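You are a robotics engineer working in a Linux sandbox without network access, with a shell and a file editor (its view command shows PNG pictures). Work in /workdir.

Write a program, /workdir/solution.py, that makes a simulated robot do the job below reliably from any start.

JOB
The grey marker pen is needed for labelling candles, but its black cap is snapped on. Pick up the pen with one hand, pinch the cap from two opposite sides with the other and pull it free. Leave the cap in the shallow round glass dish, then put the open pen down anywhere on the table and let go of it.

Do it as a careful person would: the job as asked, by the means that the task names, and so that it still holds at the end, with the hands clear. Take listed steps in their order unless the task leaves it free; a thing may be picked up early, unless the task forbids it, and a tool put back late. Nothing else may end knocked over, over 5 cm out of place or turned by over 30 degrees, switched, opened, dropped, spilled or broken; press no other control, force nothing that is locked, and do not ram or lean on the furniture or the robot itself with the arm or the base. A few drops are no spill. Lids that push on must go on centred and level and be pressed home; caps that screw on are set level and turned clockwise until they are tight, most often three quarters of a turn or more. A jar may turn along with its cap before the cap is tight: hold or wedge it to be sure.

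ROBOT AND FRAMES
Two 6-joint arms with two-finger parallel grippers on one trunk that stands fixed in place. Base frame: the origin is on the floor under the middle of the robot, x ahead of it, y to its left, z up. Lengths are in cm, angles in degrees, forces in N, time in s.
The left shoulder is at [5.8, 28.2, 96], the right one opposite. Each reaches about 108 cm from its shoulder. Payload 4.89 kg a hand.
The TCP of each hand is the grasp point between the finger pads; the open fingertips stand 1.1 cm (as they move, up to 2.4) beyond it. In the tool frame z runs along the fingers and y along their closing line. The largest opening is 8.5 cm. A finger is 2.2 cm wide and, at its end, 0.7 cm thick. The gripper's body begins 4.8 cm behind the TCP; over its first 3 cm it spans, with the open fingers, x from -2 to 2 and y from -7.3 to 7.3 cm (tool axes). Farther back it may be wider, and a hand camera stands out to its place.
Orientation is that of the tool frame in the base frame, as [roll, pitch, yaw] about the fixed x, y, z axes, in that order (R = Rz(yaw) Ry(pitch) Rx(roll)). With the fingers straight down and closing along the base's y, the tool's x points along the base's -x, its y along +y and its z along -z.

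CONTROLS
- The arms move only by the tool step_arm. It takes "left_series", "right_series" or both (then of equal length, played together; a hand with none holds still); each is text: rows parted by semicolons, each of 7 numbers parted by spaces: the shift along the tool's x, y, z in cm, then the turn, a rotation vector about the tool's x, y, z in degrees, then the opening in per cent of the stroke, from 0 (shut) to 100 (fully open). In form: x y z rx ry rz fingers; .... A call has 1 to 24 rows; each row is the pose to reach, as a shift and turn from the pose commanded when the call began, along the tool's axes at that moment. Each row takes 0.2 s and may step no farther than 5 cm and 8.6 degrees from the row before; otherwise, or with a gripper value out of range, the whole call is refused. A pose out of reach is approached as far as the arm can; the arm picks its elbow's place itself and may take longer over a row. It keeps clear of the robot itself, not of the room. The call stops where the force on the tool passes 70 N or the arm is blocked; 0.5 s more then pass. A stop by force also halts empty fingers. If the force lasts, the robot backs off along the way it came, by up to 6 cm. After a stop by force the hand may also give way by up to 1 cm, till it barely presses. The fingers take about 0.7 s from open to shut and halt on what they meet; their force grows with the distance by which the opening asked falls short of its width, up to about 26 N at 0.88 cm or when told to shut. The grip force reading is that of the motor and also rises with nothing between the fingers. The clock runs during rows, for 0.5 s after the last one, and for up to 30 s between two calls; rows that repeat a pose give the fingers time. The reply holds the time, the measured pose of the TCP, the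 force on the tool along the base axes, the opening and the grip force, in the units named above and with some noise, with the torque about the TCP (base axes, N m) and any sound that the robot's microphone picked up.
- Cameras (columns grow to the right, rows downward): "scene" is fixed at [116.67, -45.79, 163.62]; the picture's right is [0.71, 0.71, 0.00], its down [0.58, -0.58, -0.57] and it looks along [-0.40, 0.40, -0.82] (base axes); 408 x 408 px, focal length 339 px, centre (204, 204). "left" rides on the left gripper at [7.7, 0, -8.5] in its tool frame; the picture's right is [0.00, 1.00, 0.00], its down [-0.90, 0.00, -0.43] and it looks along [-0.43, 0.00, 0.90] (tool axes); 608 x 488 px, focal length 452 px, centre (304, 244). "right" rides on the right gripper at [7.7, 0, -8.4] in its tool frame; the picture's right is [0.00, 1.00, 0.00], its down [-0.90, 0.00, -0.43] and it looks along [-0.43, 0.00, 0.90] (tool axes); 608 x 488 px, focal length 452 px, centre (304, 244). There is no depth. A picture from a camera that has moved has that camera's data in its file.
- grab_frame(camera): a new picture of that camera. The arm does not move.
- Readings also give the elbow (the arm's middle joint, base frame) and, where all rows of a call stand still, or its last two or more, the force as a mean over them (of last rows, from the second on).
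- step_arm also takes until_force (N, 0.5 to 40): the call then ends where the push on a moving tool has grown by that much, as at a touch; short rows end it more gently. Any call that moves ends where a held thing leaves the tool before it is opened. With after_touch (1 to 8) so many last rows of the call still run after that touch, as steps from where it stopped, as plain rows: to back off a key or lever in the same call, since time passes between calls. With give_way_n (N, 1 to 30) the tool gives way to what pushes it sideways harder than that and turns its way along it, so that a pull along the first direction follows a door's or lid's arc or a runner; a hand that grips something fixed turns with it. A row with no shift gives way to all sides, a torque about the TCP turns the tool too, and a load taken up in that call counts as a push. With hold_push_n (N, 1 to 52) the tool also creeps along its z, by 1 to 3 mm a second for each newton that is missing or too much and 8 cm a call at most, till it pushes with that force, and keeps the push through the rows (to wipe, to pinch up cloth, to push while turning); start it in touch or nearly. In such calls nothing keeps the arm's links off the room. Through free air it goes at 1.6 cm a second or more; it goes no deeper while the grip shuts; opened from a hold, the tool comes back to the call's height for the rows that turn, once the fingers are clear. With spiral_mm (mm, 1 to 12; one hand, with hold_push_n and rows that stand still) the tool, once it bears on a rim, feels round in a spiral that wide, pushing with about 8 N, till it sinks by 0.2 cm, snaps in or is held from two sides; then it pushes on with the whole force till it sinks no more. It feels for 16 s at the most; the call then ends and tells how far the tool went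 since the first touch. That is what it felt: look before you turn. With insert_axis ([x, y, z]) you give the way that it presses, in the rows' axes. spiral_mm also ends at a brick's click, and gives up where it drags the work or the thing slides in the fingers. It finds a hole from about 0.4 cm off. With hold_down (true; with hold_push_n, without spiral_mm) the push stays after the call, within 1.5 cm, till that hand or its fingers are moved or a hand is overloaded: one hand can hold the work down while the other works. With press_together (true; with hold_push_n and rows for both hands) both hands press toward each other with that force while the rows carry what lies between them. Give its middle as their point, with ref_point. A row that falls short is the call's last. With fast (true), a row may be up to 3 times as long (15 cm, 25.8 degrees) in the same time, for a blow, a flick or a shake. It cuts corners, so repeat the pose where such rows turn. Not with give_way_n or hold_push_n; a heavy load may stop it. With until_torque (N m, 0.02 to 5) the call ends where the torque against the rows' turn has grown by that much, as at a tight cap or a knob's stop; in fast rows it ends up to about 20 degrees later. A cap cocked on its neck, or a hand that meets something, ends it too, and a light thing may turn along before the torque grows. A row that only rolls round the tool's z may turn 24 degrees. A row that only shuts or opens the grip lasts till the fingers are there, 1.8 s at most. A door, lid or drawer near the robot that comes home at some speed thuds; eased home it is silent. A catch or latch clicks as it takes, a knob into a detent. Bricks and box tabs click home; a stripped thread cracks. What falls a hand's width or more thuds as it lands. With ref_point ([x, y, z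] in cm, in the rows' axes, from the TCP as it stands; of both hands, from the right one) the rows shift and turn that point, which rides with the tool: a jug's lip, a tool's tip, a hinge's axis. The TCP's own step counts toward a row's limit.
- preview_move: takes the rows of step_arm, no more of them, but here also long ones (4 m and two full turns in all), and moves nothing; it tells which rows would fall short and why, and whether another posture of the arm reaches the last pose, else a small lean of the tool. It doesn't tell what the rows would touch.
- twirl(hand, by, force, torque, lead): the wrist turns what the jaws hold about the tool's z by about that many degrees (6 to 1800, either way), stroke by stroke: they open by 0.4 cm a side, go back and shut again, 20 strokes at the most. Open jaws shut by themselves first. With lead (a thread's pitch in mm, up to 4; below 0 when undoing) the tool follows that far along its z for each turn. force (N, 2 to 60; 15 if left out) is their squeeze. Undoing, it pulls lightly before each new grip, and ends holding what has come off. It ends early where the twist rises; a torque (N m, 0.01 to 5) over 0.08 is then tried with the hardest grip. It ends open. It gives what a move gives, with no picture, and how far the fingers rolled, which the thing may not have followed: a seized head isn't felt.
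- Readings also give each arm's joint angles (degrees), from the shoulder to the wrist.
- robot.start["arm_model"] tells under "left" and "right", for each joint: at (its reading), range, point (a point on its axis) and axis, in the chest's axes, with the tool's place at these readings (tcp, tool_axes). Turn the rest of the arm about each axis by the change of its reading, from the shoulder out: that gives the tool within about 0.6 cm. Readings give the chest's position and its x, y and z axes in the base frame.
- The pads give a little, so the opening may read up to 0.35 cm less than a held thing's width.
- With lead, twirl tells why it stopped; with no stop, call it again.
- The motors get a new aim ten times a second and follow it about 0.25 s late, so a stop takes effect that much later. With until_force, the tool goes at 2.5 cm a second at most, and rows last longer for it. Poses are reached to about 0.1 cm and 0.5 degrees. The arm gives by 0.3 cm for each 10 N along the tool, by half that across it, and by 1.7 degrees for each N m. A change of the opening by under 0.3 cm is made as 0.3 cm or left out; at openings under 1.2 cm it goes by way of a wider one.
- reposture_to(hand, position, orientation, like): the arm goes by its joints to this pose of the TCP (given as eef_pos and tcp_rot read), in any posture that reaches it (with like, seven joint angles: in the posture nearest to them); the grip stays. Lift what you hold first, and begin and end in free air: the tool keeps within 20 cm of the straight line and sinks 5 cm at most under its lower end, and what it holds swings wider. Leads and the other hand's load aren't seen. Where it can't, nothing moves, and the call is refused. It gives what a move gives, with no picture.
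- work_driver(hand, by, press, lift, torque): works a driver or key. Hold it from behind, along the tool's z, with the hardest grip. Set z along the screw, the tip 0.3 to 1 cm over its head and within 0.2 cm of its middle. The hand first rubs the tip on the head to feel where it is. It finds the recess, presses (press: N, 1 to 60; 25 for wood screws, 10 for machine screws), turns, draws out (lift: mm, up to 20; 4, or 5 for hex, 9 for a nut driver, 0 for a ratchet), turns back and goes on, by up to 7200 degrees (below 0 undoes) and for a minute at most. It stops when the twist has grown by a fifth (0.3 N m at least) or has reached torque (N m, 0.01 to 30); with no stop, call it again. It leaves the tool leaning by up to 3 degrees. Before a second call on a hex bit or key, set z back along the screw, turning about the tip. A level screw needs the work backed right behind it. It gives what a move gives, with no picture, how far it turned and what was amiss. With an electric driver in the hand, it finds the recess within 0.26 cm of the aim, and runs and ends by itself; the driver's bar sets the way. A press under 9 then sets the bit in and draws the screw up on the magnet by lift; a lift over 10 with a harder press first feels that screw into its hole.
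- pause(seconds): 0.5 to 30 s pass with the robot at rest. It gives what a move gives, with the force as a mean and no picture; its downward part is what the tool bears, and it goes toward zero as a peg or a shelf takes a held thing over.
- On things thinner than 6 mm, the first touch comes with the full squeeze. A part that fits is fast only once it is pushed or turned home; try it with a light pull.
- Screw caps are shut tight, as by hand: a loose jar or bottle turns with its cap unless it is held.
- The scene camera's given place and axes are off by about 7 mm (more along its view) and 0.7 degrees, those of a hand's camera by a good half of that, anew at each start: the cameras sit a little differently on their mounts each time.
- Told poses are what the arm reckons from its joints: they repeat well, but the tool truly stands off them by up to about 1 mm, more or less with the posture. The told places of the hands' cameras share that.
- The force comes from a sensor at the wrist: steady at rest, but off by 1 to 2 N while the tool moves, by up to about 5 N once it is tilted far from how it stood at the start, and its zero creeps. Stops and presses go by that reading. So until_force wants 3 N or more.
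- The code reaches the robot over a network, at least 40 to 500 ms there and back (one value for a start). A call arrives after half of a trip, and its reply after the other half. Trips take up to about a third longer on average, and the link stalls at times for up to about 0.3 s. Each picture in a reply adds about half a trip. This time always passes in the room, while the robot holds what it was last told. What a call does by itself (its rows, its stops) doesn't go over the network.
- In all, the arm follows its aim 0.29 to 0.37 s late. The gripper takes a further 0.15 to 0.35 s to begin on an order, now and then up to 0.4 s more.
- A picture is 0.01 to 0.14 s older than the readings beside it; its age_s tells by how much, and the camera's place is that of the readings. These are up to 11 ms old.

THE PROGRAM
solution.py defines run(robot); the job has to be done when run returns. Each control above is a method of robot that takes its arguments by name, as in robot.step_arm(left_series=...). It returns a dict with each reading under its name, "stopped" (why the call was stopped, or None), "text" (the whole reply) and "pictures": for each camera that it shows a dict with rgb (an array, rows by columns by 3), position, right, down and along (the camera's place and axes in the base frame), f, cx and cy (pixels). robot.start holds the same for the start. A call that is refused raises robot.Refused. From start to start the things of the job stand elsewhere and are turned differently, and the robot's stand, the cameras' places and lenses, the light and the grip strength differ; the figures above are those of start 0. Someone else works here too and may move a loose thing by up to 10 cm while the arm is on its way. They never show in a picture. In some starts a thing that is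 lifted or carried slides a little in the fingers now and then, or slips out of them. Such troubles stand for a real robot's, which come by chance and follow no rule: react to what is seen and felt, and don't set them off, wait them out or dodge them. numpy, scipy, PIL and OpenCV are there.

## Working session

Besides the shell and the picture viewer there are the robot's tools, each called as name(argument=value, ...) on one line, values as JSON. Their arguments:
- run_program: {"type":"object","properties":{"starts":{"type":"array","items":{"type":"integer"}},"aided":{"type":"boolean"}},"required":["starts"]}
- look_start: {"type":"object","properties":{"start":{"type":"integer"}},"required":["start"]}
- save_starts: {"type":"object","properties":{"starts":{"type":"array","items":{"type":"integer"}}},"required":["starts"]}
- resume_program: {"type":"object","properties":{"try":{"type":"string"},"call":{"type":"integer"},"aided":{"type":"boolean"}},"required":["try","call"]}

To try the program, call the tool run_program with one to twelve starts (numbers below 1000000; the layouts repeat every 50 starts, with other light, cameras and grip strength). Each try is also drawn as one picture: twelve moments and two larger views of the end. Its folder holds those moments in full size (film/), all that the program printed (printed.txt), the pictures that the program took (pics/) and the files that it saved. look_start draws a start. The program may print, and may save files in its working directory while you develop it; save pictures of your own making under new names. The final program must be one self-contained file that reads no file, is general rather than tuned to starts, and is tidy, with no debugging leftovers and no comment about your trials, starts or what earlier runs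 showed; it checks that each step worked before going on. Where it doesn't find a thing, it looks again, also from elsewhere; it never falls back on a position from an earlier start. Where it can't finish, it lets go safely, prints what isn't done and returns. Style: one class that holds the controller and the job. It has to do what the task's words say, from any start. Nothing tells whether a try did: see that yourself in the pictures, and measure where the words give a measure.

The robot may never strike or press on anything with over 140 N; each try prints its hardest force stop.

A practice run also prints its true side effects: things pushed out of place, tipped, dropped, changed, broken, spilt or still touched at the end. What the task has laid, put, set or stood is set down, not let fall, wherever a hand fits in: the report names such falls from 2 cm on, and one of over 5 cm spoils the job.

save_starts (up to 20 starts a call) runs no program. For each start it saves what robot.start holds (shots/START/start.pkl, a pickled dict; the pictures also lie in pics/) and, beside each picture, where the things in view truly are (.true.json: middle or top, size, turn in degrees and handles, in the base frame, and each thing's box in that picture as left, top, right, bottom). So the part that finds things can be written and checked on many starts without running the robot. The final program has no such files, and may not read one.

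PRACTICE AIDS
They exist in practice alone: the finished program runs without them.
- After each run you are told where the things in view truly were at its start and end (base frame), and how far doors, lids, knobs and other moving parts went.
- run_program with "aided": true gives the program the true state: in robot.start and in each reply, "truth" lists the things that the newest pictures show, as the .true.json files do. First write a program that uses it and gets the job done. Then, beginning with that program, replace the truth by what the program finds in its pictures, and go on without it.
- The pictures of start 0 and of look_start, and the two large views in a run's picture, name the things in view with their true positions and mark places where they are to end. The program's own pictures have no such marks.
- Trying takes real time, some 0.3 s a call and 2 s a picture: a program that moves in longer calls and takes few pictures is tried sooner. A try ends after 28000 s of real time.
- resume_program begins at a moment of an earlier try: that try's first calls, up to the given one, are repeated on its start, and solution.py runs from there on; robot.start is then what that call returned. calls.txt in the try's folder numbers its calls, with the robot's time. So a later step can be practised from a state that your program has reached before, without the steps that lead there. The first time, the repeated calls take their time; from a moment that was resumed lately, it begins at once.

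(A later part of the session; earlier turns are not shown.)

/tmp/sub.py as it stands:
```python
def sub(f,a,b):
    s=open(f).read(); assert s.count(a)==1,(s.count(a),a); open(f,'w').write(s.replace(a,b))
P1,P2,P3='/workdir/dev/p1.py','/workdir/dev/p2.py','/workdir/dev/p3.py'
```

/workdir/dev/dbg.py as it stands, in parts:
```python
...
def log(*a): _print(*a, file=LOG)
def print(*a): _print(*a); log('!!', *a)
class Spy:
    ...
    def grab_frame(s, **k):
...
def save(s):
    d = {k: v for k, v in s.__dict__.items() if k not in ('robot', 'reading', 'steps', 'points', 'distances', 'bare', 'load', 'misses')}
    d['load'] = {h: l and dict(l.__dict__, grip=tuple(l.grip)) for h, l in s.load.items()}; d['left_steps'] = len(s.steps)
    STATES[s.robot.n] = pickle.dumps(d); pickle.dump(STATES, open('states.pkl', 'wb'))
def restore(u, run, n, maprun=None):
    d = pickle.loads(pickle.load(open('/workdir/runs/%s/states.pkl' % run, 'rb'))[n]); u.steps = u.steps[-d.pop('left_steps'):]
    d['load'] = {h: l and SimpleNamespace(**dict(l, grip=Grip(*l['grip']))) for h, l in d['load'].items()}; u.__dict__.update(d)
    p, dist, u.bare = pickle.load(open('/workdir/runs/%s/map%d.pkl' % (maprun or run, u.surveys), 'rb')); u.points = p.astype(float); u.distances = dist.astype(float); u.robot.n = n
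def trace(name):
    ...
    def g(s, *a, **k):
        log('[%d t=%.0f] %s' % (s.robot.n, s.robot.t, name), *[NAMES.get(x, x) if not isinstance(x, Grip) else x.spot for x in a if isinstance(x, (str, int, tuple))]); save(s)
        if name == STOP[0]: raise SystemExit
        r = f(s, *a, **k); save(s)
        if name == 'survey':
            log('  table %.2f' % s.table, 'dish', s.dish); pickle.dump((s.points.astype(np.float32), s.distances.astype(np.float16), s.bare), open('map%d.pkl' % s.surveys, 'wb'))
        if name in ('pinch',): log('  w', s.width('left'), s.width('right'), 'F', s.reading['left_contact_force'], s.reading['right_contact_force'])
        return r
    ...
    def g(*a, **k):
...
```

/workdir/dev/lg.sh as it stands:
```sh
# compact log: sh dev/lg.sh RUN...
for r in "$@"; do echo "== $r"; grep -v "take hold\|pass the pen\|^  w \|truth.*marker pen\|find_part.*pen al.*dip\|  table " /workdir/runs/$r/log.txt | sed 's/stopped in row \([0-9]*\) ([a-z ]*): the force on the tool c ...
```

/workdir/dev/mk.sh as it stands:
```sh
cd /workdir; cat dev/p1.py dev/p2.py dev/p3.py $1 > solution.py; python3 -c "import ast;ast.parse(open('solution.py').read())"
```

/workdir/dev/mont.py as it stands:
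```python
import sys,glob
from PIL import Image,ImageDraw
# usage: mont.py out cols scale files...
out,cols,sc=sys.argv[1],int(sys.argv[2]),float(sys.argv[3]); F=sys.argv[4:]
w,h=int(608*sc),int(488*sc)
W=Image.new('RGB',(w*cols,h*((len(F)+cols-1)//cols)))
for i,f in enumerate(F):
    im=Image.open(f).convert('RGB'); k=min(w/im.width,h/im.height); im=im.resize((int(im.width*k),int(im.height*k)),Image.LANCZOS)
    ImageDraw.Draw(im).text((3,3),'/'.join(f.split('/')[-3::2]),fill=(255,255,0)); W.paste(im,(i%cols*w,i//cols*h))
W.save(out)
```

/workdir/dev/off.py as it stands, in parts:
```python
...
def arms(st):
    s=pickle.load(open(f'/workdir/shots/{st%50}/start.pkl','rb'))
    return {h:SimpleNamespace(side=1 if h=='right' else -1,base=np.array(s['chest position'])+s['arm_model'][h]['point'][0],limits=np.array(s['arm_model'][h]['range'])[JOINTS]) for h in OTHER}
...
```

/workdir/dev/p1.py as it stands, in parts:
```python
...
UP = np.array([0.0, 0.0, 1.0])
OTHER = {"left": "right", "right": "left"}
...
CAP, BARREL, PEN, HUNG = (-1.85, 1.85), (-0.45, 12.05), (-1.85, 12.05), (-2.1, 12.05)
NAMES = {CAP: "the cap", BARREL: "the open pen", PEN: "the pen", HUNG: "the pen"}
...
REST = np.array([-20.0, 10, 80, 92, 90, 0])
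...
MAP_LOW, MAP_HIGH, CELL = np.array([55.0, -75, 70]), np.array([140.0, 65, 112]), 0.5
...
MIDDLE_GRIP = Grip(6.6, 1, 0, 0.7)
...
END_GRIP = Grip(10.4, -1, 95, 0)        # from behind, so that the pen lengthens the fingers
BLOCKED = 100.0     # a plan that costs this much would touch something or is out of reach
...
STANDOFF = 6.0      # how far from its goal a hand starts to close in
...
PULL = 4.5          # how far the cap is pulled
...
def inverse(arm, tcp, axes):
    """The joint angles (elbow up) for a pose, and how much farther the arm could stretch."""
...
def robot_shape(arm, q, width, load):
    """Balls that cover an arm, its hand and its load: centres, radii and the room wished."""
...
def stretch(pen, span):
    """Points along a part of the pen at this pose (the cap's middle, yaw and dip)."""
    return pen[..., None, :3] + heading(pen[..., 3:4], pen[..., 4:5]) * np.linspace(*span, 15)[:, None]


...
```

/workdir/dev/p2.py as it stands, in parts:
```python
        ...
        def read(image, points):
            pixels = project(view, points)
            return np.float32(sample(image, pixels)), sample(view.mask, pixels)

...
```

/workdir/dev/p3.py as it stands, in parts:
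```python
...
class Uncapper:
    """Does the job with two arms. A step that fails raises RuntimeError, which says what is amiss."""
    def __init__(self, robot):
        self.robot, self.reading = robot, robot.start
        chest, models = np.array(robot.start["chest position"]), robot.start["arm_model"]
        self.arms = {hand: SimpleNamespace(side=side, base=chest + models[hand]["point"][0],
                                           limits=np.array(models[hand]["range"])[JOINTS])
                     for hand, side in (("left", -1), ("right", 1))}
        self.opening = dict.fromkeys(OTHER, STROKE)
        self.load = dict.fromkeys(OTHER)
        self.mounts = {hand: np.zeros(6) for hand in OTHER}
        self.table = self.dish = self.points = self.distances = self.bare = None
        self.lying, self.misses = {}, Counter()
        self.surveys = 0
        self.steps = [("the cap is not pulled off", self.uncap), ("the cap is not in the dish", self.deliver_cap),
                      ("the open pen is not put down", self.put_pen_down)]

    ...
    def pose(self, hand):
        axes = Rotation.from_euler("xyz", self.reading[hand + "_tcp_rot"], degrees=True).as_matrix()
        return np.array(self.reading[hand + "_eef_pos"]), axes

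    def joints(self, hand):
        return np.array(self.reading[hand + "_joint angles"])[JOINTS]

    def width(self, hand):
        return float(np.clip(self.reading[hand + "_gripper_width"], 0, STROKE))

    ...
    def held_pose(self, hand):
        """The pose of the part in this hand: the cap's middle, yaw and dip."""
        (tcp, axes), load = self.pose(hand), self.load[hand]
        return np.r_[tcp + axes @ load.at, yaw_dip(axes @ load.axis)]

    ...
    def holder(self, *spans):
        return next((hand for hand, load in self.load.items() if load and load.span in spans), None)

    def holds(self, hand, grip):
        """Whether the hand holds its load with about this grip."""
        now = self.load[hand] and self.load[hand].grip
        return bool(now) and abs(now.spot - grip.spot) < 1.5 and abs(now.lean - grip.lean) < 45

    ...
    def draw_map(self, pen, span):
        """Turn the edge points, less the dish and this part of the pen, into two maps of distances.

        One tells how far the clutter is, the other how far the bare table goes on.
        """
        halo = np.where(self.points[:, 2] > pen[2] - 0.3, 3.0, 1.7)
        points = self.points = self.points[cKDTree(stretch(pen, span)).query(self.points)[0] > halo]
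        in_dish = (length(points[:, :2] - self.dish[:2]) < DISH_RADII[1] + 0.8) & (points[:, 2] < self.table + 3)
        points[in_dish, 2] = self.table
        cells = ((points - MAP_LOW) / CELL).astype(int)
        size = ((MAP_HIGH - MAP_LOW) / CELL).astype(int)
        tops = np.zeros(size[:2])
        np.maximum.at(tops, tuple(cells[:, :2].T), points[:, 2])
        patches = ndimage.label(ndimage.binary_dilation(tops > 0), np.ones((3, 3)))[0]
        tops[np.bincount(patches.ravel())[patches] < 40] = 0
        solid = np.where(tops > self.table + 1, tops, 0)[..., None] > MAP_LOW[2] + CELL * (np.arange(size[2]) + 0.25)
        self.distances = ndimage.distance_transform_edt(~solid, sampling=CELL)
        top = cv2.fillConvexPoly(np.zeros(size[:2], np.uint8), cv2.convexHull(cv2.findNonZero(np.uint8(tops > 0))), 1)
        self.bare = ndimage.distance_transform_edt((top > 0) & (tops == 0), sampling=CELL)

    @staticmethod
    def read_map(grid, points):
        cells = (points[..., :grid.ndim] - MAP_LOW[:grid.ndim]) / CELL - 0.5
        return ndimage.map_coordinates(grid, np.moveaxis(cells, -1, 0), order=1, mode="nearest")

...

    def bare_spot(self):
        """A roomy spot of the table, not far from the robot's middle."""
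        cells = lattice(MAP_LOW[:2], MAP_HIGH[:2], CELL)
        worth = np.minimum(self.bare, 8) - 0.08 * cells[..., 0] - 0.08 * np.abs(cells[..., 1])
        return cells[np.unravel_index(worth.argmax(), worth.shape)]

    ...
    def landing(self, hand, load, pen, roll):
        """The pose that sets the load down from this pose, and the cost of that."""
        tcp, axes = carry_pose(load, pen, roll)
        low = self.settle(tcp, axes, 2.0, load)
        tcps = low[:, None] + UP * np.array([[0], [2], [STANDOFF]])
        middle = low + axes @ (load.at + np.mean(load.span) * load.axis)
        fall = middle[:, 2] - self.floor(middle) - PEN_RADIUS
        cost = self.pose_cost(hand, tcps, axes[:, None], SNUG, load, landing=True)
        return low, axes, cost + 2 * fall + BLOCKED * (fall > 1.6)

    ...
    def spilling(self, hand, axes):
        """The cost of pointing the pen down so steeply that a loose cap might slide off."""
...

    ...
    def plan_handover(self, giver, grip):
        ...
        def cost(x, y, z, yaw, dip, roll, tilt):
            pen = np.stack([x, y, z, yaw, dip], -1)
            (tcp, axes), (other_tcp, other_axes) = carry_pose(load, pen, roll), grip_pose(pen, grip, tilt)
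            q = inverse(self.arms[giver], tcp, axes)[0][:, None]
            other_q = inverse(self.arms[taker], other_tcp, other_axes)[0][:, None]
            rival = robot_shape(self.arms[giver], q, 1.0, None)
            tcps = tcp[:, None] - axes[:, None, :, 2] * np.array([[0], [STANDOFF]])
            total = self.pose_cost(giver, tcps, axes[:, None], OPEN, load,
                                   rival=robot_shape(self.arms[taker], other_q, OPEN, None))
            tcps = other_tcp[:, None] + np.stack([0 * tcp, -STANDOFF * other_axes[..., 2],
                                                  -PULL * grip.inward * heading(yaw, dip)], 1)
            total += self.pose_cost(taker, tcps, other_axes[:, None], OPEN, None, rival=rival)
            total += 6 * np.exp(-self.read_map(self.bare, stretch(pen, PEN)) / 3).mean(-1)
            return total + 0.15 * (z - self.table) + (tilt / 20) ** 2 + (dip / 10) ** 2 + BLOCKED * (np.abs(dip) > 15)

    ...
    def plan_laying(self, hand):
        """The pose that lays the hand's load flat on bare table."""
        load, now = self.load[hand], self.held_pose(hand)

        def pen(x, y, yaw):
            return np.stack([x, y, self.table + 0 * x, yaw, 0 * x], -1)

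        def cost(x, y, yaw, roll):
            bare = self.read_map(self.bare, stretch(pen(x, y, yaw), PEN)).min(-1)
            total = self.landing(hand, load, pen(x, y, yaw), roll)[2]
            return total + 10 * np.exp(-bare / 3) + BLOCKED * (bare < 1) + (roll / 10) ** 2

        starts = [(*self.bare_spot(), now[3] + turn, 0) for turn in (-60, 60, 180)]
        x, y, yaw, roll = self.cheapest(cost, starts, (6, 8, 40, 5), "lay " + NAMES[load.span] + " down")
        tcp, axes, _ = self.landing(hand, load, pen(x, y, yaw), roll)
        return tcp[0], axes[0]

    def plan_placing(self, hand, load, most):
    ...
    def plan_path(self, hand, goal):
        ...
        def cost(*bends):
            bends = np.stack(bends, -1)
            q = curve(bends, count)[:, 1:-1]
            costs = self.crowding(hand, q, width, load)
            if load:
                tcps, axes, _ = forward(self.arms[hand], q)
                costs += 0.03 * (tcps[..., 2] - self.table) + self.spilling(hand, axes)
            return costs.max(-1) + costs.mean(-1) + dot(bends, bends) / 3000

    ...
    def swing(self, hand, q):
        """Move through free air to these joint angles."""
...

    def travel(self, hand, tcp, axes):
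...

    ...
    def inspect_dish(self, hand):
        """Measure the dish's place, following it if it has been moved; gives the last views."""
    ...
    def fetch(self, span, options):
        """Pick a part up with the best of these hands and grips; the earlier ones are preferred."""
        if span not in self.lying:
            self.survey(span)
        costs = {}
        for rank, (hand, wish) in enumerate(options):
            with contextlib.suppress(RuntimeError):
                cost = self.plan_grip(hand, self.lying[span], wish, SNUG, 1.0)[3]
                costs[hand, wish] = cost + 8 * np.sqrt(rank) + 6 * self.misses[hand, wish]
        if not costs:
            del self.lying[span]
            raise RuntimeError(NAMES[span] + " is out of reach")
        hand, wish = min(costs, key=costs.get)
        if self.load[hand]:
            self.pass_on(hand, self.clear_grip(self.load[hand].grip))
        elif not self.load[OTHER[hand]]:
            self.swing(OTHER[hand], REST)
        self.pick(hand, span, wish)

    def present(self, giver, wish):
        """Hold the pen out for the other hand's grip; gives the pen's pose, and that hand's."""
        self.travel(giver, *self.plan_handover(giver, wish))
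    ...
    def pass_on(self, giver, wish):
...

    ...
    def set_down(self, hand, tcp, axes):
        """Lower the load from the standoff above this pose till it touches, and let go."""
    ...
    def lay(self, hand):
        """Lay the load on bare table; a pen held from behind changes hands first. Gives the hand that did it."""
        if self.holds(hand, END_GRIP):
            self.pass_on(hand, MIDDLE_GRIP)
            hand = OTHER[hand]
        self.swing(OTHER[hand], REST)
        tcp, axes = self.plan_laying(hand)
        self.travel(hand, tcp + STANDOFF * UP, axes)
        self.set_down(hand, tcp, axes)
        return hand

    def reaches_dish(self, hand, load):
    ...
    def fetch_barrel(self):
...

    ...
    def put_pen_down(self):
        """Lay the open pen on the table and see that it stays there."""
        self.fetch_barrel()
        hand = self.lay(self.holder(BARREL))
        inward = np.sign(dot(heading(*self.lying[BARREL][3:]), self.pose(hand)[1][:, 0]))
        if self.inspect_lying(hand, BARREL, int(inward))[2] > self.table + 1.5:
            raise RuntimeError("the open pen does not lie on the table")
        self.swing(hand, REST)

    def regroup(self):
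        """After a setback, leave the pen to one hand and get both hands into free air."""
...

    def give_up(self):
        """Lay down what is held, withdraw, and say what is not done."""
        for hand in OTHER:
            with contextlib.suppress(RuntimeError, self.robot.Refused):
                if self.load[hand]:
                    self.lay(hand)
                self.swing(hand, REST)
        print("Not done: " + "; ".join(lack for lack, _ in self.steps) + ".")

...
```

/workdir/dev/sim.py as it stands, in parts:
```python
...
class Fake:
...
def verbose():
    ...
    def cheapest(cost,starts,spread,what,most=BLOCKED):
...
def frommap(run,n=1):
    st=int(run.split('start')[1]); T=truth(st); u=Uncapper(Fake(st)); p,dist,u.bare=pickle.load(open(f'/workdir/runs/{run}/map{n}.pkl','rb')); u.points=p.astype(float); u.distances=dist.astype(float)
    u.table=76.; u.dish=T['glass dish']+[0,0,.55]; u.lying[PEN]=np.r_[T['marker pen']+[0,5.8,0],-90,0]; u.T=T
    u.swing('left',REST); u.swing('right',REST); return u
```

```bash
cd /workdir; cat > /tmp/e3.py <<'E'
exec(open('/tmp/sub.py').read())
sub(P3,"return low, axes, cost + 2 * fall + BLOCKED * (fall > 1.6)","return low, axes, cost + 2 * fall + 25 * np.maximum(fall - 1.4, 0)")
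sub(P3,'''        """The pose that lays the hand's load flat on bare table."""
        load, now = self.load[hand], self.held_pose(hand)

        def pen(x, y, yaw):
            return np.stack([x, y, self.table + 0 * x, yaw, 0 * x], -1)

        def cost(x, y, yaw, roll):
            bare = self.read_map(self.bare, stretch(pen(x, y, yaw), PEN)).min(-1)
            total = self.landing(hand, load, pen(x, y, yaw), roll)[2]
            return total + 10 * np.exp(-bare / 3) + BLOCKED * (bare < 1) + (roll / 10) ** 2

        starts = [(*self.bare_spot(), now[3] + turn, 0) for turn in (-60, 60, 180)]
        x, y, yaw, roll = self.cheapest(cost, starts, (6, 8, 40, 5), "lay " + NAMES[load.span] + " down")
        tcp, axes, _ = self.landing(hand, load, pen(x, y, yaw), roll)
        return tcp[0], axes[0]
''','''        """The pose that lays the hand's load on bare table, as flat as its grip allows."""
        load, now = self.load[hand], self.held_pose(hand)

        def pen(x, y, yaw, dip):
            return np.stack([x, y, self.table + 0 * x, yaw, dip], -1)

        def cost(x, y, yaw, dip, roll):
            bare = self.read_map(self.bare, stretch(pen(x, y, yaw, dip), load.span)).min(-1)
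            total = self.landing(hand, load, pen(x, y, yaw, dip), roll)[2] + 0.2 * np.abs(dip)
            return total + 10 * np.exp(-bare / 3) + BLOCKED * (bare < 1) + 10 * np.tanh(roll / 30) ** 2

        starts = [(*self.bare_spot(), now[3] + turn, 0, 0) for turn in (-60, 60, 180)]
        x, y, yaw, dip, roll = self.cheapest(cost, starts, (6, 8, 40, 10, 20), "lay " + NAMES[load.span] + " down")
        tcp, axes, _ = self.landing(hand, load, pen(x, y, yaw, dip), roll)
        return tcp[0], axes[0]
''')
sub(P3,'''        """Lay the load on bare table; a pen held from behind changes hands first. Gives the hand that did it."""
        if self.holds(hand, END_GRIP):
            self.pass_on(hand, MIDDLE_GRIP)
            hand = OTHER[hand]
        self.swing(OTHER[hand], REST)
        tcp, axes = self.plan_laying(hand)
        self.travel(hand, tcp + STANDOFF * UP, axes)
        self.set_down(hand, tcp, axes)
        return hand
''','''        self.swing(OTHER[hand], REST)
        tcp, axes = self.plan_laying(hand)
        self.travel(hand, tcp + STANDOFF * UP, axes)
        self.set_down(hand, tcp, axes)
''')
sub(P3,'''        """Lay the open pen on the table and see that it stays there."""
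        self.fetch_barrel()
        hand = self.lay(self.holder(BARREL))
''','''        """Lay the open pen on the table and see that it stays there. Held from behind, it would not lie flat."""
        self.fetch_barrel()
        if self.holds("right", END_GRIP):
            self.pass_on("right", MIDDLE_GRIP)
        hand = self.holder(BARREL)
        self.lay(hand)
''')
sub(P3,'''        for hand in OTHER:
            with contextlib.suppress(RuntimeError, self.robot.Refused):
                if self.load[hand]:
                    self.lay(hand)
''','''        for hand in 3 * list(OTHER):
            with contextlib.suppress(RuntimeError, self.robot.Refused):
                self.regroup()
                if self.load[hand]:
                    self.lay(hand)
''')
sub(P3,'''        """Turn the edge points, less the dish and this part of the pen, into two maps of distances.

        One tells how far the clutter is, the other how far the bare table goes on.
''','''        """Turn the edge points, less the dish and this part of the pen, into three maps of distances.

        They tell how far the clutter is, how far the bare table goes on, and how far its edge is.
''')
sub(P3,'''        self.bare = ndimage.distance_transform_edt((top > 0) & (tops == 0), sampling=CELL)
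''','''        self.bare = ndimage.distance_transform_edt((top > 0) & (tops == 0), sampling=CELL)
        self.inland = ndimage.distance_transform_edt(top, sampling=CELL)
''')
sub(P3,"self.table = self.dish = self.points = self.distances = self.bare = None","self.table = self.dish = self.points = self.distances = self.bare = self.inland = None")
sub(P3,'''            total += 6 * np.exp(-self.read_map(self.bare, stretch(pen, PEN)) / 3).mean(-1)
''','''            total += self.hazard(stretch(pen, (PEN[0] - PULL, PEN[1]))).mean(-1)
''')
sub(P3,'''    def bare_spot(self):''','''    def hazard(self, points):
        """The cost of holding a part at these points: high up, over clutter or near the edge it is easily lost."""
        bare, inland = self.read_map(self.bare, points), self.read_map(self.inland, points)
        return 0.15 * (points[..., 2] - self.table) + 4 * np.exp(-bare / 3) + 14 * np.exp(-inland / 4)

    def bare_spot(self):''')
sub(P3,"return total + 0.15 * (z - self.table) + (tilt / 20) ** 2","return total + (tilt / 20) ** 2")
sub(P3,"costs += 0.03 * (tcps[..., 2] - self.table) + self.spilling(hand, axes)","costs += 0.2 * self.hazard(tcps + axes @ load.at) + self.spilling(hand, axes)")
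D='/workdir/dev/dbg.py'
sub(D,"'points', 'distances', 'bare', 'load'","'points', 'distances', 'bare', 'inland', 'load'")
sub(D,"p, dist, u.bare = pickle.load(open('/workdir/runs/%s/map%d.pkl' % (maprun or run, u.surveys), 'rb')); u.points = p.astype(float); u.distances = dist.astype(float); u.robot.n = n","p = pickle.load(open('/workdir/runs/%s/map%d.pkl' % (maprun or run, u.surveys), 'rb'))[0]; u.points = p.astype(float); u.draw_map(np.zeros(5), PEN); u.robot.n = n")
sub(D,"pickle.dump((s.points.astype(np.float32), s.distances.astype(np.float16), s.bare), open","pickle.dump((s.points.astype(np.float32),), open")
S='/workdir/dev/sim.py'
sub(S,"p,dist,u.bare=pickle.load(open(f'/workdir/runs/{run}/map{n}.pkl','rb')); u.points=p.astype(float); u.distances=dist.astype(float)","p=pickle.load(open(f'/workdir/runs/{run}/map{n}.pkl','rb'))[0]; u.points=p.astype(float)")
sub(S,"""-90,0]; u.T=T
    u.swing('left',REST); u.swing('right',REST); return u""","""-90,0]; u.T=T; u.draw_map(u.lying[PEN],PEN)
    u.swing('left',REST); u.swing('right',REST); return u""")
E
python3 /tmp/e3.py; cat > /tmp/t9.py <<'E'
exec(open('dev/sim.py').read()); verbose(); Uncapper.shows_cap_in_dish=lambda s,v:True
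for run in sys.argv[1:]:
    u=frommap(run); print(run,u.lying,u.dish)
    try:
        for _,f in u.steps: f()
    except RuntimeError as e: print('FAIL',e)
E
python3 /tmp/t9.py 034_start122 034_start247 034_start8 | grep -v "look closely\|take hold"
```

```text
034_start122 {(-1.85, 12.05): array([ 92.,  13.,  85., -90.,   0.])} [105.   -19.9   77.25]
   set the cap in the dish [104.19 -21.09 -72.24  58.42  65.09] cost 6.05 1.5s
   pass the pen [ 83.41  22.45  80.05  20.52   0.34 -30.17   2.54] cost 6.47 2.7s
   set the cap in the dish [104.22 -21.07 -70.29  56.84  64.47] cost 6.11 1.7s
   set the cap in the dish [104.22 -21.07 -70.29  56.84  64.47] cost 6.11 1.7s
   lay the open pen down [80.48 19.91 58.84 -0.    0.  ] cost 1.53 1.3s
034_start247 {(-1.85, 12.05): array([ 97.,   8.,  85., -90.,   0.])} [110.   -24.9   77.25]
   set the cap in the dish [108.87 -26.21 -75.42  62.16  69.94] cost 7.00 1.4s
   pass the pen [ 87.75  15.71  79.57  42.26   0.03 -31.34   0.3 ] cost 6.57 2.3s
   set the cap in the dish [108.89 -26.22 -75.2   62.2   70.22] cost 7.54 1.5s
   set the cap in the dish [108.89 -26.22 -75.2   62.2   70.22] cost 7.54 1.7s
   lay the open pen down [85.25 16.52 89.99 -0.   -0.  ] cost 1.56 1.2s
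034_start8 {(-1.85, 12.05): array([102.,   3.,  85., -90.,   0.])} [122.1  -25.    77.25]
   set the cap in the dish [114.28 -29.02 -44.71  42.26  78.15] cost 172.75 1.4s
   pass the pen [ 90.72  24.47  87.31 -66.08  -3.24  74.03  -6.35] cost 7.67 2.7s
   pass the pen [  98.1    22.9    94.03 -136.24   -6.09   29.38   -9.06] cost 7.72 2.7s
   set the cap in the dish [ 98.07   6.73  58.04  16.64 -19.16] cost 2030.30 2.0s
   tip the cap into the dish [122.54 -24.96  21.97   0.61   3.72  28.57  43.67  -0.06] cost 5.61 2.1s
   pass the pen [  96.06   21.48   94.82 -136.13   -4.66   11.22   10.97] cost 10.00 3.0s
   lay the open pen down [ 90.73  23.12 -92.32   0.    -0.  ] cost 1.20 1.2s
```

```bash
cd /workdir; sh dev/mk.sh dev/dbg.py; python3 -c "import solution"; (nohup sh -c 'while true; do free -m | awk "NR==2{print \$3}"; sleep 3; done' > /tmp/mem.log 2>&1 &) ; echo ok
```

```text
ok
```

run_program(starts=[23,24,25,26,27,28], aided=true)

```text
start 23: the program ran to its end; ended at 346 s after 159 calls; force stops 0; side effects: none; picture: runs/035_start23/film.png
truly, at the start (base frame, cm): marker pen middle [102.0, 2.2, 85.0], turned 0.0 degrees; glass dish middle [115.0, -24.9, 76.7], turned -90.0 degrees; round scale tare key middle [86.4, -27.7, 77.8], slid to -0.0 (shut 0.0, open 0.1); round scale power key middle [86.2, -36.2, 77.8], slid to -0.0 (shut 0.0, open 0.1)
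truly, at the end (base frame, cm): marker pen middle [90.9, 22.4, 76.5], turned 180.0 degrees; glass dish middle [114.2, -24.4, 76.7], turned -94.0 degrees; bar spoon middle [97.1, -48.9, 88.8], turned -116.0 degrees; shallow plastic cup middle [86.8, -57.1, 77.1], turned -90.0 degrees; round scale power key middle [86.2, -36.2, 77.8], slid to -0.0 (shut 0.0, open 0.1)
truly, parts that move: round scale tare key slides from 0 (shut) to 1 (open) mm: -0 at the start, -0 to -0 on the way, -0 at the end; round scale power key slides from 0 (shut) to 1 (open) mm: -0 at the start, -0 to -0 on the way, -0 at the end; thermometer trigger slides from 0 (shut) to 5 (open) mm: -0 at the start, -0 to -0 on the way, -0 at the end
end calls 159 t 345 cpu 87

start 24: the program ran to its end; ended at 329 s after 155 calls; force stops 0; side effects: grey jar tipped; grey holder tipped; grey wick tipped; grey jar was pushed out of place; grey wick was pushed out of place; grey holder was pushed out of place; picture: runs/035_start24/film.png
truly, at the start (base frame, cm): marker pen middle [97.0, -2.8, 85.0], turned 0.0 degrees; glass dish middle [110.0, -29.9, 76.7], turned -90.0 degrees; round scale power key middle [81.2, -41.2, 77.8], slid to -0.0 (shut 0.0, open 0.1); round scale tare key middle [81.4, -32.7, 77.8], slid to -0.0 (shut 0.0, open 0.1); round scale middle [87.7, -37.1, 76.9], turned -92.0 degrees; tall steel jug middle [90.7, -18.6, 82.1], turned -29.0 degrees; small steel jug middle [91.1, -59.2, 81.1], turned 67.0 degrees; shallow plastic cup middle [81.8, -62.1, 77.1], turned -90.0 degrees; marker cap middle [96.9, 3.0, 85.0], turned 0.0 degrees; card stand middle [102.0, -34.8, 77.7], turned -34.0 degrees
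truly, at the end (base frame, cm): marker pen middle [86.1, 16.0, 76.5], turned 178.0 degrees; glass dish middle [109.7, -29.5, 76.7], turned -90.0 degrees; bar spoon middle [92.1, -53.9, 88.8], turned -116.0 degrees; round scale power key middle [81.2, -41.2, 77.8], slid to -0.0 (shut 0.0, open 0.1); shallow plastic cup middle [81.8, -62.1, 77.1], turned -90.0 degrees; round scale tare key middle [81.4, -32.7, 77.8], slid to -0.0 (shut 0.0, open 0.1); small steel jug middle [91.1, -59.2, 81.1], turned 67.0 degrees
truly, parts that move: round scale power key slides from 0 (shut) to 1 (open) mm: -0 at the start, -0 to -0 on the way, -0 at the end; round scale tare key slides from 0 (shut) to 1 (open) mm: -0 at the start, -0 to -0 on the way, -0 at the end; thermometer trigger slides from 0 (shut) to 5 (open) mm: -0 at the start, -0 to -0 on the way, -0 at the end
end calls 155 t 328 cpu 85

start 25: the program ran to its end; ended at 280 s after 154 calls; force stops 0; side effects: none; picture: runs/035_start25/film.png
truly, at the start (base frame, cm): marker pen middle [97.0, 2.2, 85.0], turned 0.0 degrees; glass dish middle [110.0, -24.9, 76.7], turned -90.0 degrees; round scale tare key middle [81.4, -27.7, 77.8], slid to -0.0 (shut 0.0, open 0.1); round scale power key middle [81.2, -36.2, 77.8], slid to -0.0 (shut 0.0, open 0.1); tall steel jug middle [90.7, -13.6, 82.1], turned -29.0 degrees; round scale middle [87.7, -32.1, 76.9], turned -92.0 degrees
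truly, at the end (base frame, cm): marker pen middle [87.9, 20.3, 76.5], turned 149.0 degrees; glass dish middle [109.6, -24.6, 76.7], turned -90.0 degrees; shallow plastic cup middle [81.8, -57.1, 77.1], turned -90.0 degrees; round scale power key middle [81.2, -36.2, 77.8], slid to -0.0 (shut 0.0, open 0.1); small steel jug middle [91.1, -54.2, 81.1], turned 67.0 degrees
truly, parts that move: round scale tare key slides from 0 (shut) to 1 (open) mm: -0 at the start, -0 to -0 on the way, -0 at the end; round scale power key slides from 0 (shut) to 1 (open) mm: -0 at the start, -0 to -0 on the way, -0 at the end; thermometer trigger slides from 0 (shut) to 5 (open) mm: -0 at the start, -0 to -0 on the way, -0 at the end
end calls 154 t 280 cpu 89

start 26: the program ran to its end; ended at 271 s after 154 calls; force stops 0; side effects: none; picture: runs/035_start26/film.png
truly, at the start (base frame, cm): marker pen middle [97.0, 7.2, 85.0], turned 0.0 degrees; glass dish middle [110.0, -19.9, 76.7], turned -90.0 degrees; round scale tare key middle [81.4, -22.7, 77.8], slid to -0.0 (shut 0.0, open 0.1); round scale power key middle [81.2, -31.2, 77.8], slid to -0.0 (shut 0.0, open 0.1); marker cap middle [96.9, 13.0, 85.0], turned 0.0 degrees; round scale middle [87.7, -27.1, 76.9], turned -92.0 degrees; tall steel jug middle [90.7, -8.6, 82.1], turned -29.0 degrees; candle middle [97.0, 8.0, 80.3], turned -90.0 degrees; bar spoon middle [92.1, -43.9, 88.8], turned -116.0 degrees
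truly, at the end (base frame, cm): marker pen middle [87.9, 25.7, 76.5], turned 151.0 degrees; glass dish middle [109.7, -19.5, 76.7], turned -90.0 degrees; bar spoon middle [92.1, -43.9, 88.8], turned -116.0 degrees; shallow plastic cup middle [81.8, -52.1, 77.1], turned -90.0 degrees; small steel jug middle [91.1, -49.2, 81.1], turned 67.0 degrees; round scale power key middle [81.2, -31.2, 77.8], slid to -0.0 (shut 0.0, open 0.1)
truly, parts that move: round scale tare key slides from 0 (shut) to 1 (open) mm: -0 at the start, -0 to -0 on the way, -0 at the end; round scale power key slides from 0 (shut) to 1 (open) mm: -0 at the start, -0 to -0 on the way, -0 at the end; thermometer trigger slides from 0 (shut) to 5 (open) mm: -0 at the start, -0 to -0 on the way, -0 at the end
end calls 154 t 271 cpu 90

start 27: the program ran to its end; ended at 302 s after 155 calls; force stops 0; side effects: none; picture: runs/035_start27/film.png
truly, at the start (base frame, cm): marker pen middle [92.0, 2.2, 85.0], turned 0.0 degrees; glass dish middle [105.0, -24.9, 76.7], turned -90.0 degrees; round scale tare key middle [76.4, -27.7, 77.8], slid to -0.0 (shut 0.0, open 0.1); round scale power key middle [76.2, -36.2, 77.8], slid to -0.0 (shut 0.0, open 0.1); round scale middle [82.7, -32.1, 76.9], turned -92.0 degrees; bar spoon middle [87.1, -48.9, 88.8], turned -116.0 degrees; tall steel jug middle [85.7, -13.6, 82.1], turned -29.0 degrees
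truly, at the end (base frame, cm): marker pen middle [84.4, 23.4, 76.5], turned 38.0 degrees; glass dish middle [105.0, -24.9, 76.7], turned -90.0 degrees; bar spoon middle [87.1, -48.9, 88.8], turned -116.0 degrees; shallow plastic cup middle [76.8, -57.1, 77.1], turned -90.0 degrees; round scale power key middle [76.2, -36.2, 77.8], slid to -0.0 (shut 0.0, open 0.1); small steel jug middle [86.1, -54.2, 81.1], turned 67.0 degrees; hot plate plug middle [94.7, 48.0, 83.8], turned 90.0 degrees; round scale tare key middle [76.4, -27.7, 77.8], slid to -0.0 (shut 0.0, open 0.1); round scale middle [82.7, -32.1, 76.9], turned -92.0 degrees; wick holder middle [99.6, -53.8, 86.5], turned -128.0 degrees
truly, parts that move: round scale tare key slides from 0 (shut) to 1 (open) mm: -0 at the start, -0 to -0 on the way, -0 at the end; round scale power key slides from 0 (shut) to 1 (open) mm: -0 at the start, -0 to -0 on the way, -0 at the end; thermometer trigger slides from 0 (shut) to 5 (open) mm: -0 at the start, -0 to -0 on the way, -0 at the end
end calls 155 t 301 cpu 94

start 28: the program ran to its end; ended at 285 s after 154 calls; force stops 0; side effects: none; picture: runs/035_start28/film.png
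truly, at the start (base frame, cm): marker pen middle [92.0, 7.2, 85.0], turned 0.0 degrees; glass dish middle [105.0, -19.9, 76.7], turned -90.0 degrees; round scale tare key middle [76.4, -22.7, 77.8], slid to -0.0 (shut 0.0, open 0.1); round scale power key middle [76.2, -31.2, 77.8], slid to -0.0 (shut 0.0, open 0.1); tall steel jug middle [85.7, -8.6, 82.1], turned -29.0 degrees; round scale middle [82.7, -27.1, 76.9], turned -92.0 degrees
truly, at the end (base frame, cm): marker pen middle [81.5, 26.1, 76.5], turned 173.0 degrees; glass dish middle [104.8, -19.5, 76.7], turned -90.0 degrees; bar spoon middle [87.1, -43.9, 88.8], turned -116.0 degrees; shallow plastic cup middle [76.8, -52.1, 77.1], turned -90.0 degrees; small steel jug middle [86.1, -49.2, 81.1], turned 67.0 degrees; round scale power key middle [76.2, -31.2, 77.8], slid to -0.0 (shut 0.0, open 0.1); hot plate plug middle [94.7, 53.0, 83.8], turned 90.0 degrees
truly, parts that move: round scale tare key slides from 0 (shut) to 1 (open) mm: -0 at the start, -0 to -0 on the way, -0 at the end; round scale power key slides from 0 (shut) to 1 (open) mm: -0 at the start, -0 to -0 on the way, -0 at the end; thermometer trigger slides from 0 (shut) to 5 (open) mm: -0 at the start, -0 to -0 on the way, -0 at the end
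end calls 154 t 284 cpu 89
```

```bash
cd /workdir; sort -n /tmp/mem.log | tail -1; W=170 N=45 sh dev/lg.sh 035_start24; sed -n 122,142p runs/035_start24/calls.txt | tr '\n' ';'; ls runs/035_start24/film
```

```text
2337
== 035_start24
[0 t=0] survey the pen
 truth 5 glass dish [110. -29.9 76.7] -90.0 0
 truth 28 marker cap [96.9 3. 85. ] 0.0 90
 find_rim [110. -29.78 77.27] 0.59 
 plan set the cap in the dish [109.33 -30.94 -67.91 56.39 64.6 ] cost 5.9
[99 t=184] pick left the pen 10.6
 fit_pen [ 96.78 3.01 85.05 -89.68 -0.02] 0.92 | pen al -0.01 ac 0.19 yaw 0 dip -0 | cap al -0.01 ac 0.13
 glance [ 0.1 -0.02 0. ]
[108 t=203] pinch left
[112 t=213] join left -0.25
 truth 118 marker cap [88.1 10.6 79.3] 132.0 92
 fit_pen [88.17 10.84 79.12 44.01 -1.55] 0.76 | pen al 0.28 ac 0.16 yaw 2 dip 0 | cap al 0.21 ac 0.22
 fit_pen [88.17 10.85 79.12 43.9 -1.53] 0.76 | pen al 0.29 ac 0.16 yaw 2 dip 0 | cap al 0.22 ac 0.23
[121 t=243] pinch right
 >> 125 right None ['heard: pop'] [83.55, 6.22, 80.47] F [-0.3, -1.2, 2.1] w 0.96 1.08
 plan set the cap in the dish [109.92 -30.42 27.7 10.7 -19.1 ] cost 5.8
[125 t=254] place_cap right
 plan set the cap in the dish [109.92 -30.42 27.7 10.7 -19.1 ] cost 5.8
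 truth 128 marker cap [109.7 -30.7 83.9] 174.0 79
 stays 1 True 0.33
[128 t=265] set_down right
 >> 130 right touch[] [108.16, -30.51, 79.14] F [0.2, 0.1, 0.4] w 0.96 1.05
[134 t=278] inspect_dish right
 truth 137 glass dish [109.7 -29.5 76.7] -90.0 0
 truth 137 marker cap [110.4 -30.8 76.9] 117.0 90
 stays 2 True 0.51
 find_part [110.37 -30.67 76.83 27.61 0. ] 0.90 | cap al 0.04 ac 0.14 yaw 1 dip 0
 stays 2 True 0.51
[139 t=289] lay left
 plan lay the open pen down [85.77 10.4 87.73 -0. 0. ] cost 1.2
[142 t=302] set_down left
 >> 144 left touch[] [86.29, 20.96, 78.42] F [-0.4, -0.8, 0.9] w 0.96 3.25
 fit_pen [85.81 10.05 76.51 87.81 -0.06] 0.83 | pen al -0.15 ac 0.07 yaw -0 dip -0
!! end calls 155 t 328 cpu 85
122 245.4 s step_arm;123 248.0 s step_arm;124 249.8 s step_arm;125 253.7 s step_arm;126 261.4 s step_arm;127 265.3 s step_arm;128 265.8 s grab_frame;129 268.3 s step_arm;130 270.5 s step_arm;131 272.1 s step_arm;132 273.7 s step_arm;133 275.4 s step_arm;134 277.6 s step_arm;135 279.3 s step_arm;136 285.3 s step_arm;137 285.8 s grab_frame;138 288.8 s step_arm;139 289.2 s grab_frame;140 293.9 s step_arm;141 298.0 s step_arm;142 302.3 s step_arm;00_0s.png
01_17s.png
02_40s.png
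03_57s.png
04_75s.png
05_95s.png
06_113s.png
07_143s.png
08_194s.png
09_236s.png
10_302s.png
11_329s.png
```

View /workdir/runs/035_start24/film.png

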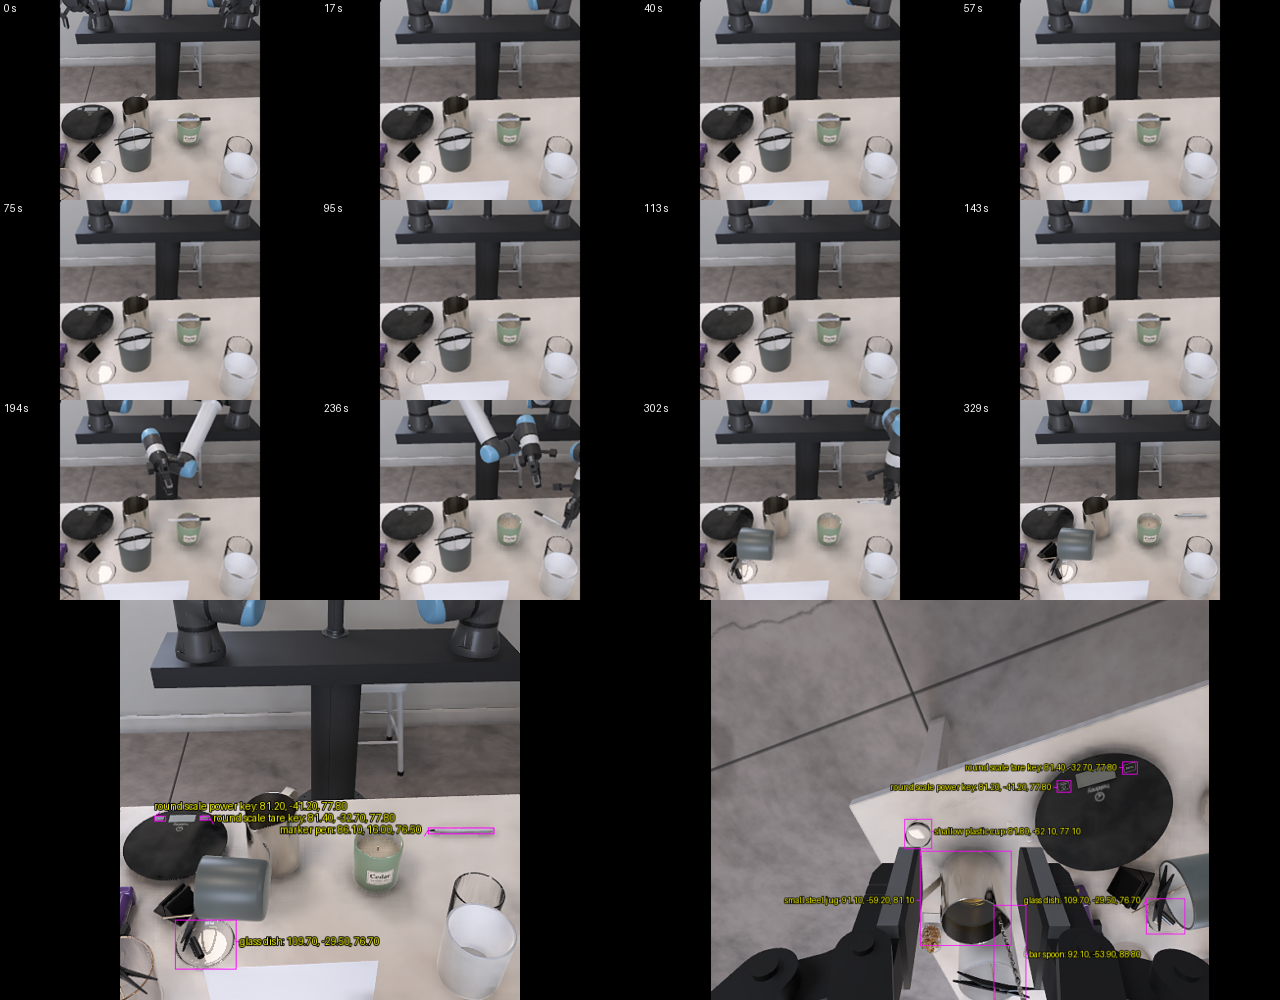

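```bash
cd /workdir; ls runs/035_start24/pics | grep png | tail -9 | tr '\n' ' '; python3 dev/mont.py /tmp/m.png 3 0.7 runs/035_start24/pics/128_right.png runs/035_start24/pics/137_right.png runs/035_start24/pics/139_right.png; python3 - <<'E'
import pickle,numpy as np,glob,json
np.set_printoptions(precision=1,suppress=True,linewidth=170)
for run,(px,py) in (('035_start24',(97,-2.8)),('035_start23',(102,2.2)),('035_start25',(97,2.2)),('035_start26',(97,7.2)),('035_start27',(92,2.2)),('035_start28',(92,7.2))):
    p=pickle.load(open(f'runs/{run}/map1.pkl','rb'))[0]-[px,py,0]
    m=(np.hypot(p[:,0]-5,p[:,1]+15)<7)&(p[:,2]>86)
    q=p[m]; print(run,np.histogram(q[:,2],np.arange(86,100,1))[0], q[q[:,2]>89].mean(0) if (q[:,2]>89).any() else '')
seen=set()
for f in glob.glob('shots/*/pics/*.true.json'):
    T=json.load(open(f))['things']
    pen=[t for t in T if t['name']=='marker pen']
    for t in T:
        if pen and t['name'] not in seen:
            seen.add(t['name']); print(t['name'],np.array(t['centre'])-[*pen[0]['centre'][:2],0],t.get('size'))
E
```

```text
135_left.png 148_right.png 150_right.png 160_right.png 170_right.png 172_right.png 186_left.png 188_left.png 190_scene.png 035_start24 [5363 1070  992   52    0    6   25    0    0    0    0    0    0] [  2.2 -15.5  90.2]
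035_start23 [5120  903 1183   21    7   38    7    0    0    0    0    0    0] [  8.1 -17.   91.1]
035_start25 [6705 1264 1374   69    0   18   27    0    0    0    0    0    0] [  4.4 -17.1  90.3]
035_start26 [4238  958  902   95    0   39   12    0    0    0    0    0    0] [  2.1 -16.1  90.2]
035_start27 [5856  821 1049    2    0   34    0    0    0    0    0    0    0] [  8.  -17.1  91.6]
035_start28 [6338 1342 1109   16    8   54   10    0    0    0    0    0    0] [  7.  -16.6  91.1]
marker pen [ 0.  0. 85.] [1.1, 1.1, 12.5]
glass dish [ 19.9 -23.3  76.7] [8.7, 8.5, 1.3]
round scale tare key [-15.6 -29.9  77.8] None
round scale power key [-15.8 -38.4  77.8] None
tall steel jug [ -6.3 -15.8  82.1] [12.6, 9.3, 12.3]
round scale [ -9.3 -34.3  76.9] [18.5, 18.5, 1.8]
bar spoon [ -4.9 -51.1  88.8] [3.0, 3.0, 25.1]
marker cap [-0.1  5.8 85. ] [1.3, 1.1, 3.7]
shallow plastic cup [-15.2 -59.3  77.1] [3.8, 3.8, 2.1]
small steel jug [ -5.9 -56.4  81.1] [12.3, 9.0, 10.3]
hot plate plug [ 2.7 45.8 83.8] [3.6, 4.0, 4.3]
candle [ 0.   0.8 80.3] [7.9, 7.9, 8.5]
wooden pot [ 9.1 26.2 79. ] [5.2, 5.1, 6.0]
card stand [  5.  -32.   77.7] [5.1, 5.8, 3.4]
small clear jar [11.2 14.  80.3] [7.3, 7.3, 8.5]
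wick holder [  8.6 -16.9  86.5] [11.6, 2.2, 0.8]
glass beaker [  6.6 -47.6  79.6] [5.7, 5.6, 7.1]
wick [  7.2 -56.6  84.2] [1.5, 1.6, 14.8]
thermometer trigger [ 10.5 -38.9  77.9] None
white candle jar [  7.1 -56.6  81.1] [9.1, 9.1, 10.1]
infrared thermometer [ 10.4 -43.9  77.9] [11.5, 15.6, 3.8]
grey candle jar [  8.5 -16.7  81.1] [9.8, 9.8, 10.1]Traceback (most recent call last):
  File "/workdir/dev/mont.py", line 8, in <module>
    im=Image.open(f).convert('RGB'); k=min(w/im.width,h/im.height); im=im.resize((int(im.width*k),int(im.height*k)),Image.LANCZOS)
       ~~~~~~~~~~^^^
    fp = builtins.open(filename, "rb")
FileNotFoundError: [Errno 2] No such file or directory: 'runs/035_start24/pics/128_right.png'
```

View /tmp/m.png

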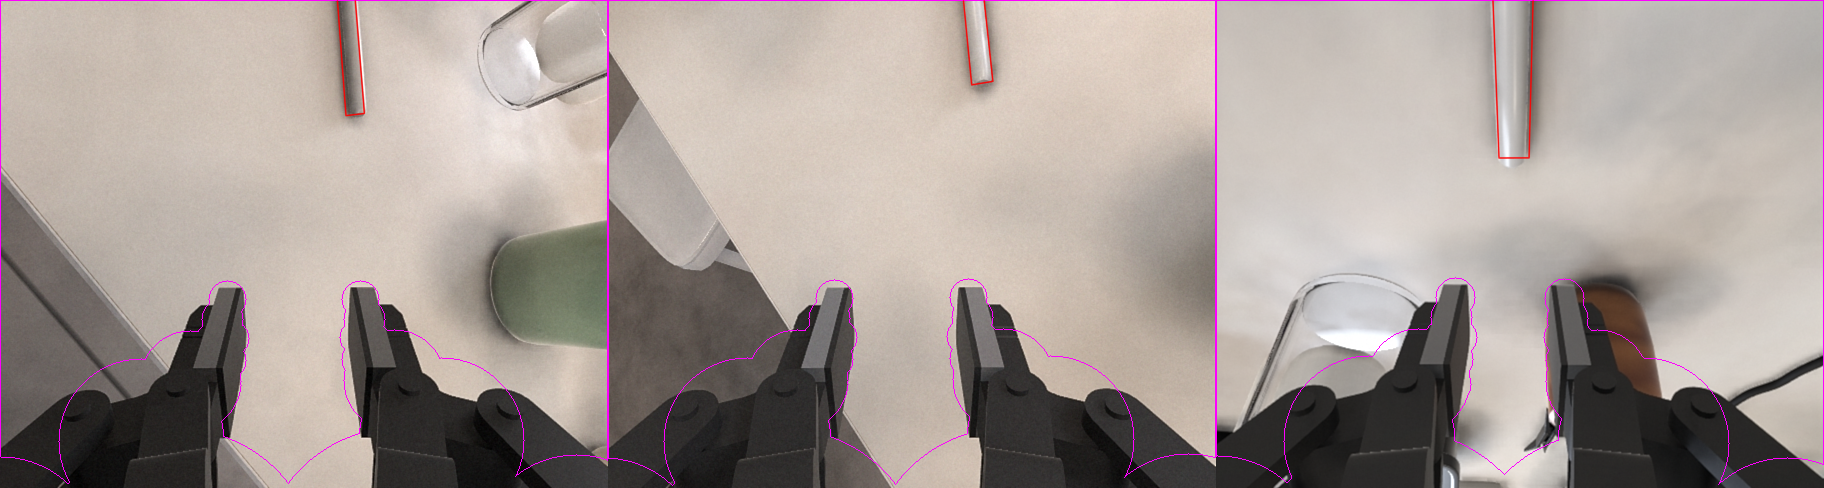

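```bash
cd /workdir; P=runs/035_start24/pics; python3 dev/mont.py /tmp/m.png 3 0.6 $P/160_right.png $P/170_right.png $P/172_right.png; cat > /tmp/t11.py <<'E'
exec(open('dev/sim.py').read()); verbose()
u=frommap('035_start24'); pen=np.array([88.17,10.85,79.12,43.9,-1.53])
P=u.points; m=(np.hypot(P[:,0]-105.5,P[:,1]+19.6)<2.5)&(P[:,2]>88); print(np.round(P[m][::3],1).tolist())
E
python3 /tmp/t11.py
```

```text
[[105.7, -20.1, 88.0], [105.5, -20.1, 88.1], [105.3, -20.0, 88.1], [105.6, -20.0, 88.2], [105.4, -19.8, 92.1], [105.7, -20.1, 88.0], [105.6, -19.5, 92.0], [105.5, -19.7, 92.0], [105.5, -19.4, 92.0], [105.4, -19.4, 92.0], [105.2, -19.4, 92.0], [105.3, -19.9, 92.1], [105.4, -19.5, 92.0], [105.3, -19.4, 92.0], [105.2, -19.5, 92.0]]
```

View /tmp/m.png

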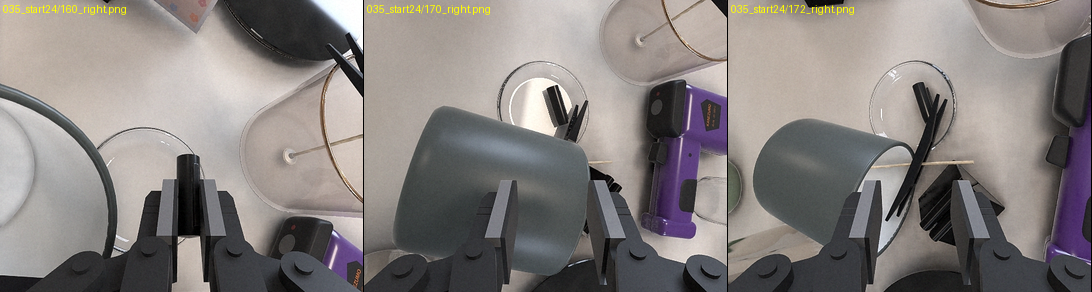

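```bash
cd /workdir; cat > dev/x.py <<'E'
RESUME[:]=['035_start24',128]
def act(u):
    send=Uncapper.send
    def s2(s,hand,tcps,axes,**o):
        q=inverse(s.arms[hand],tcps,axes)[0]; c,r,w=robot_shape(s.arms[hand],q,max(s.width(hand),s.opening[hand]),None); g=s.read_map(s.distances,c)-r
        send(s,hand,tcps,axes,**o); log('send',s.robot.n,len(tcps),'gaps',g.min(1),g.argmin(1),'end',s.pose(hand)[0],s.joints(hand),s.reading[hand+'_contact_force'])
        if len(tcps)>8: log(np.c_[tcps,q])
        cv2.imwrite('s%d.png'%s.robot.n,np.asarray(s.robot.r.grab_frame(camera='scene')['pictures']['scene']['rgb'])[...,::-1])
    Uncapper.send=s2
    tcp,axes=u.pose('right'); u.set_down('right',tcp-STANDOFF*UP,axes); u.inspect_dish('right')
ACT[0]=act
E
sh dev/mk.sh "dev/dbg.py dev/x.py"
```

```text
(no output)
```

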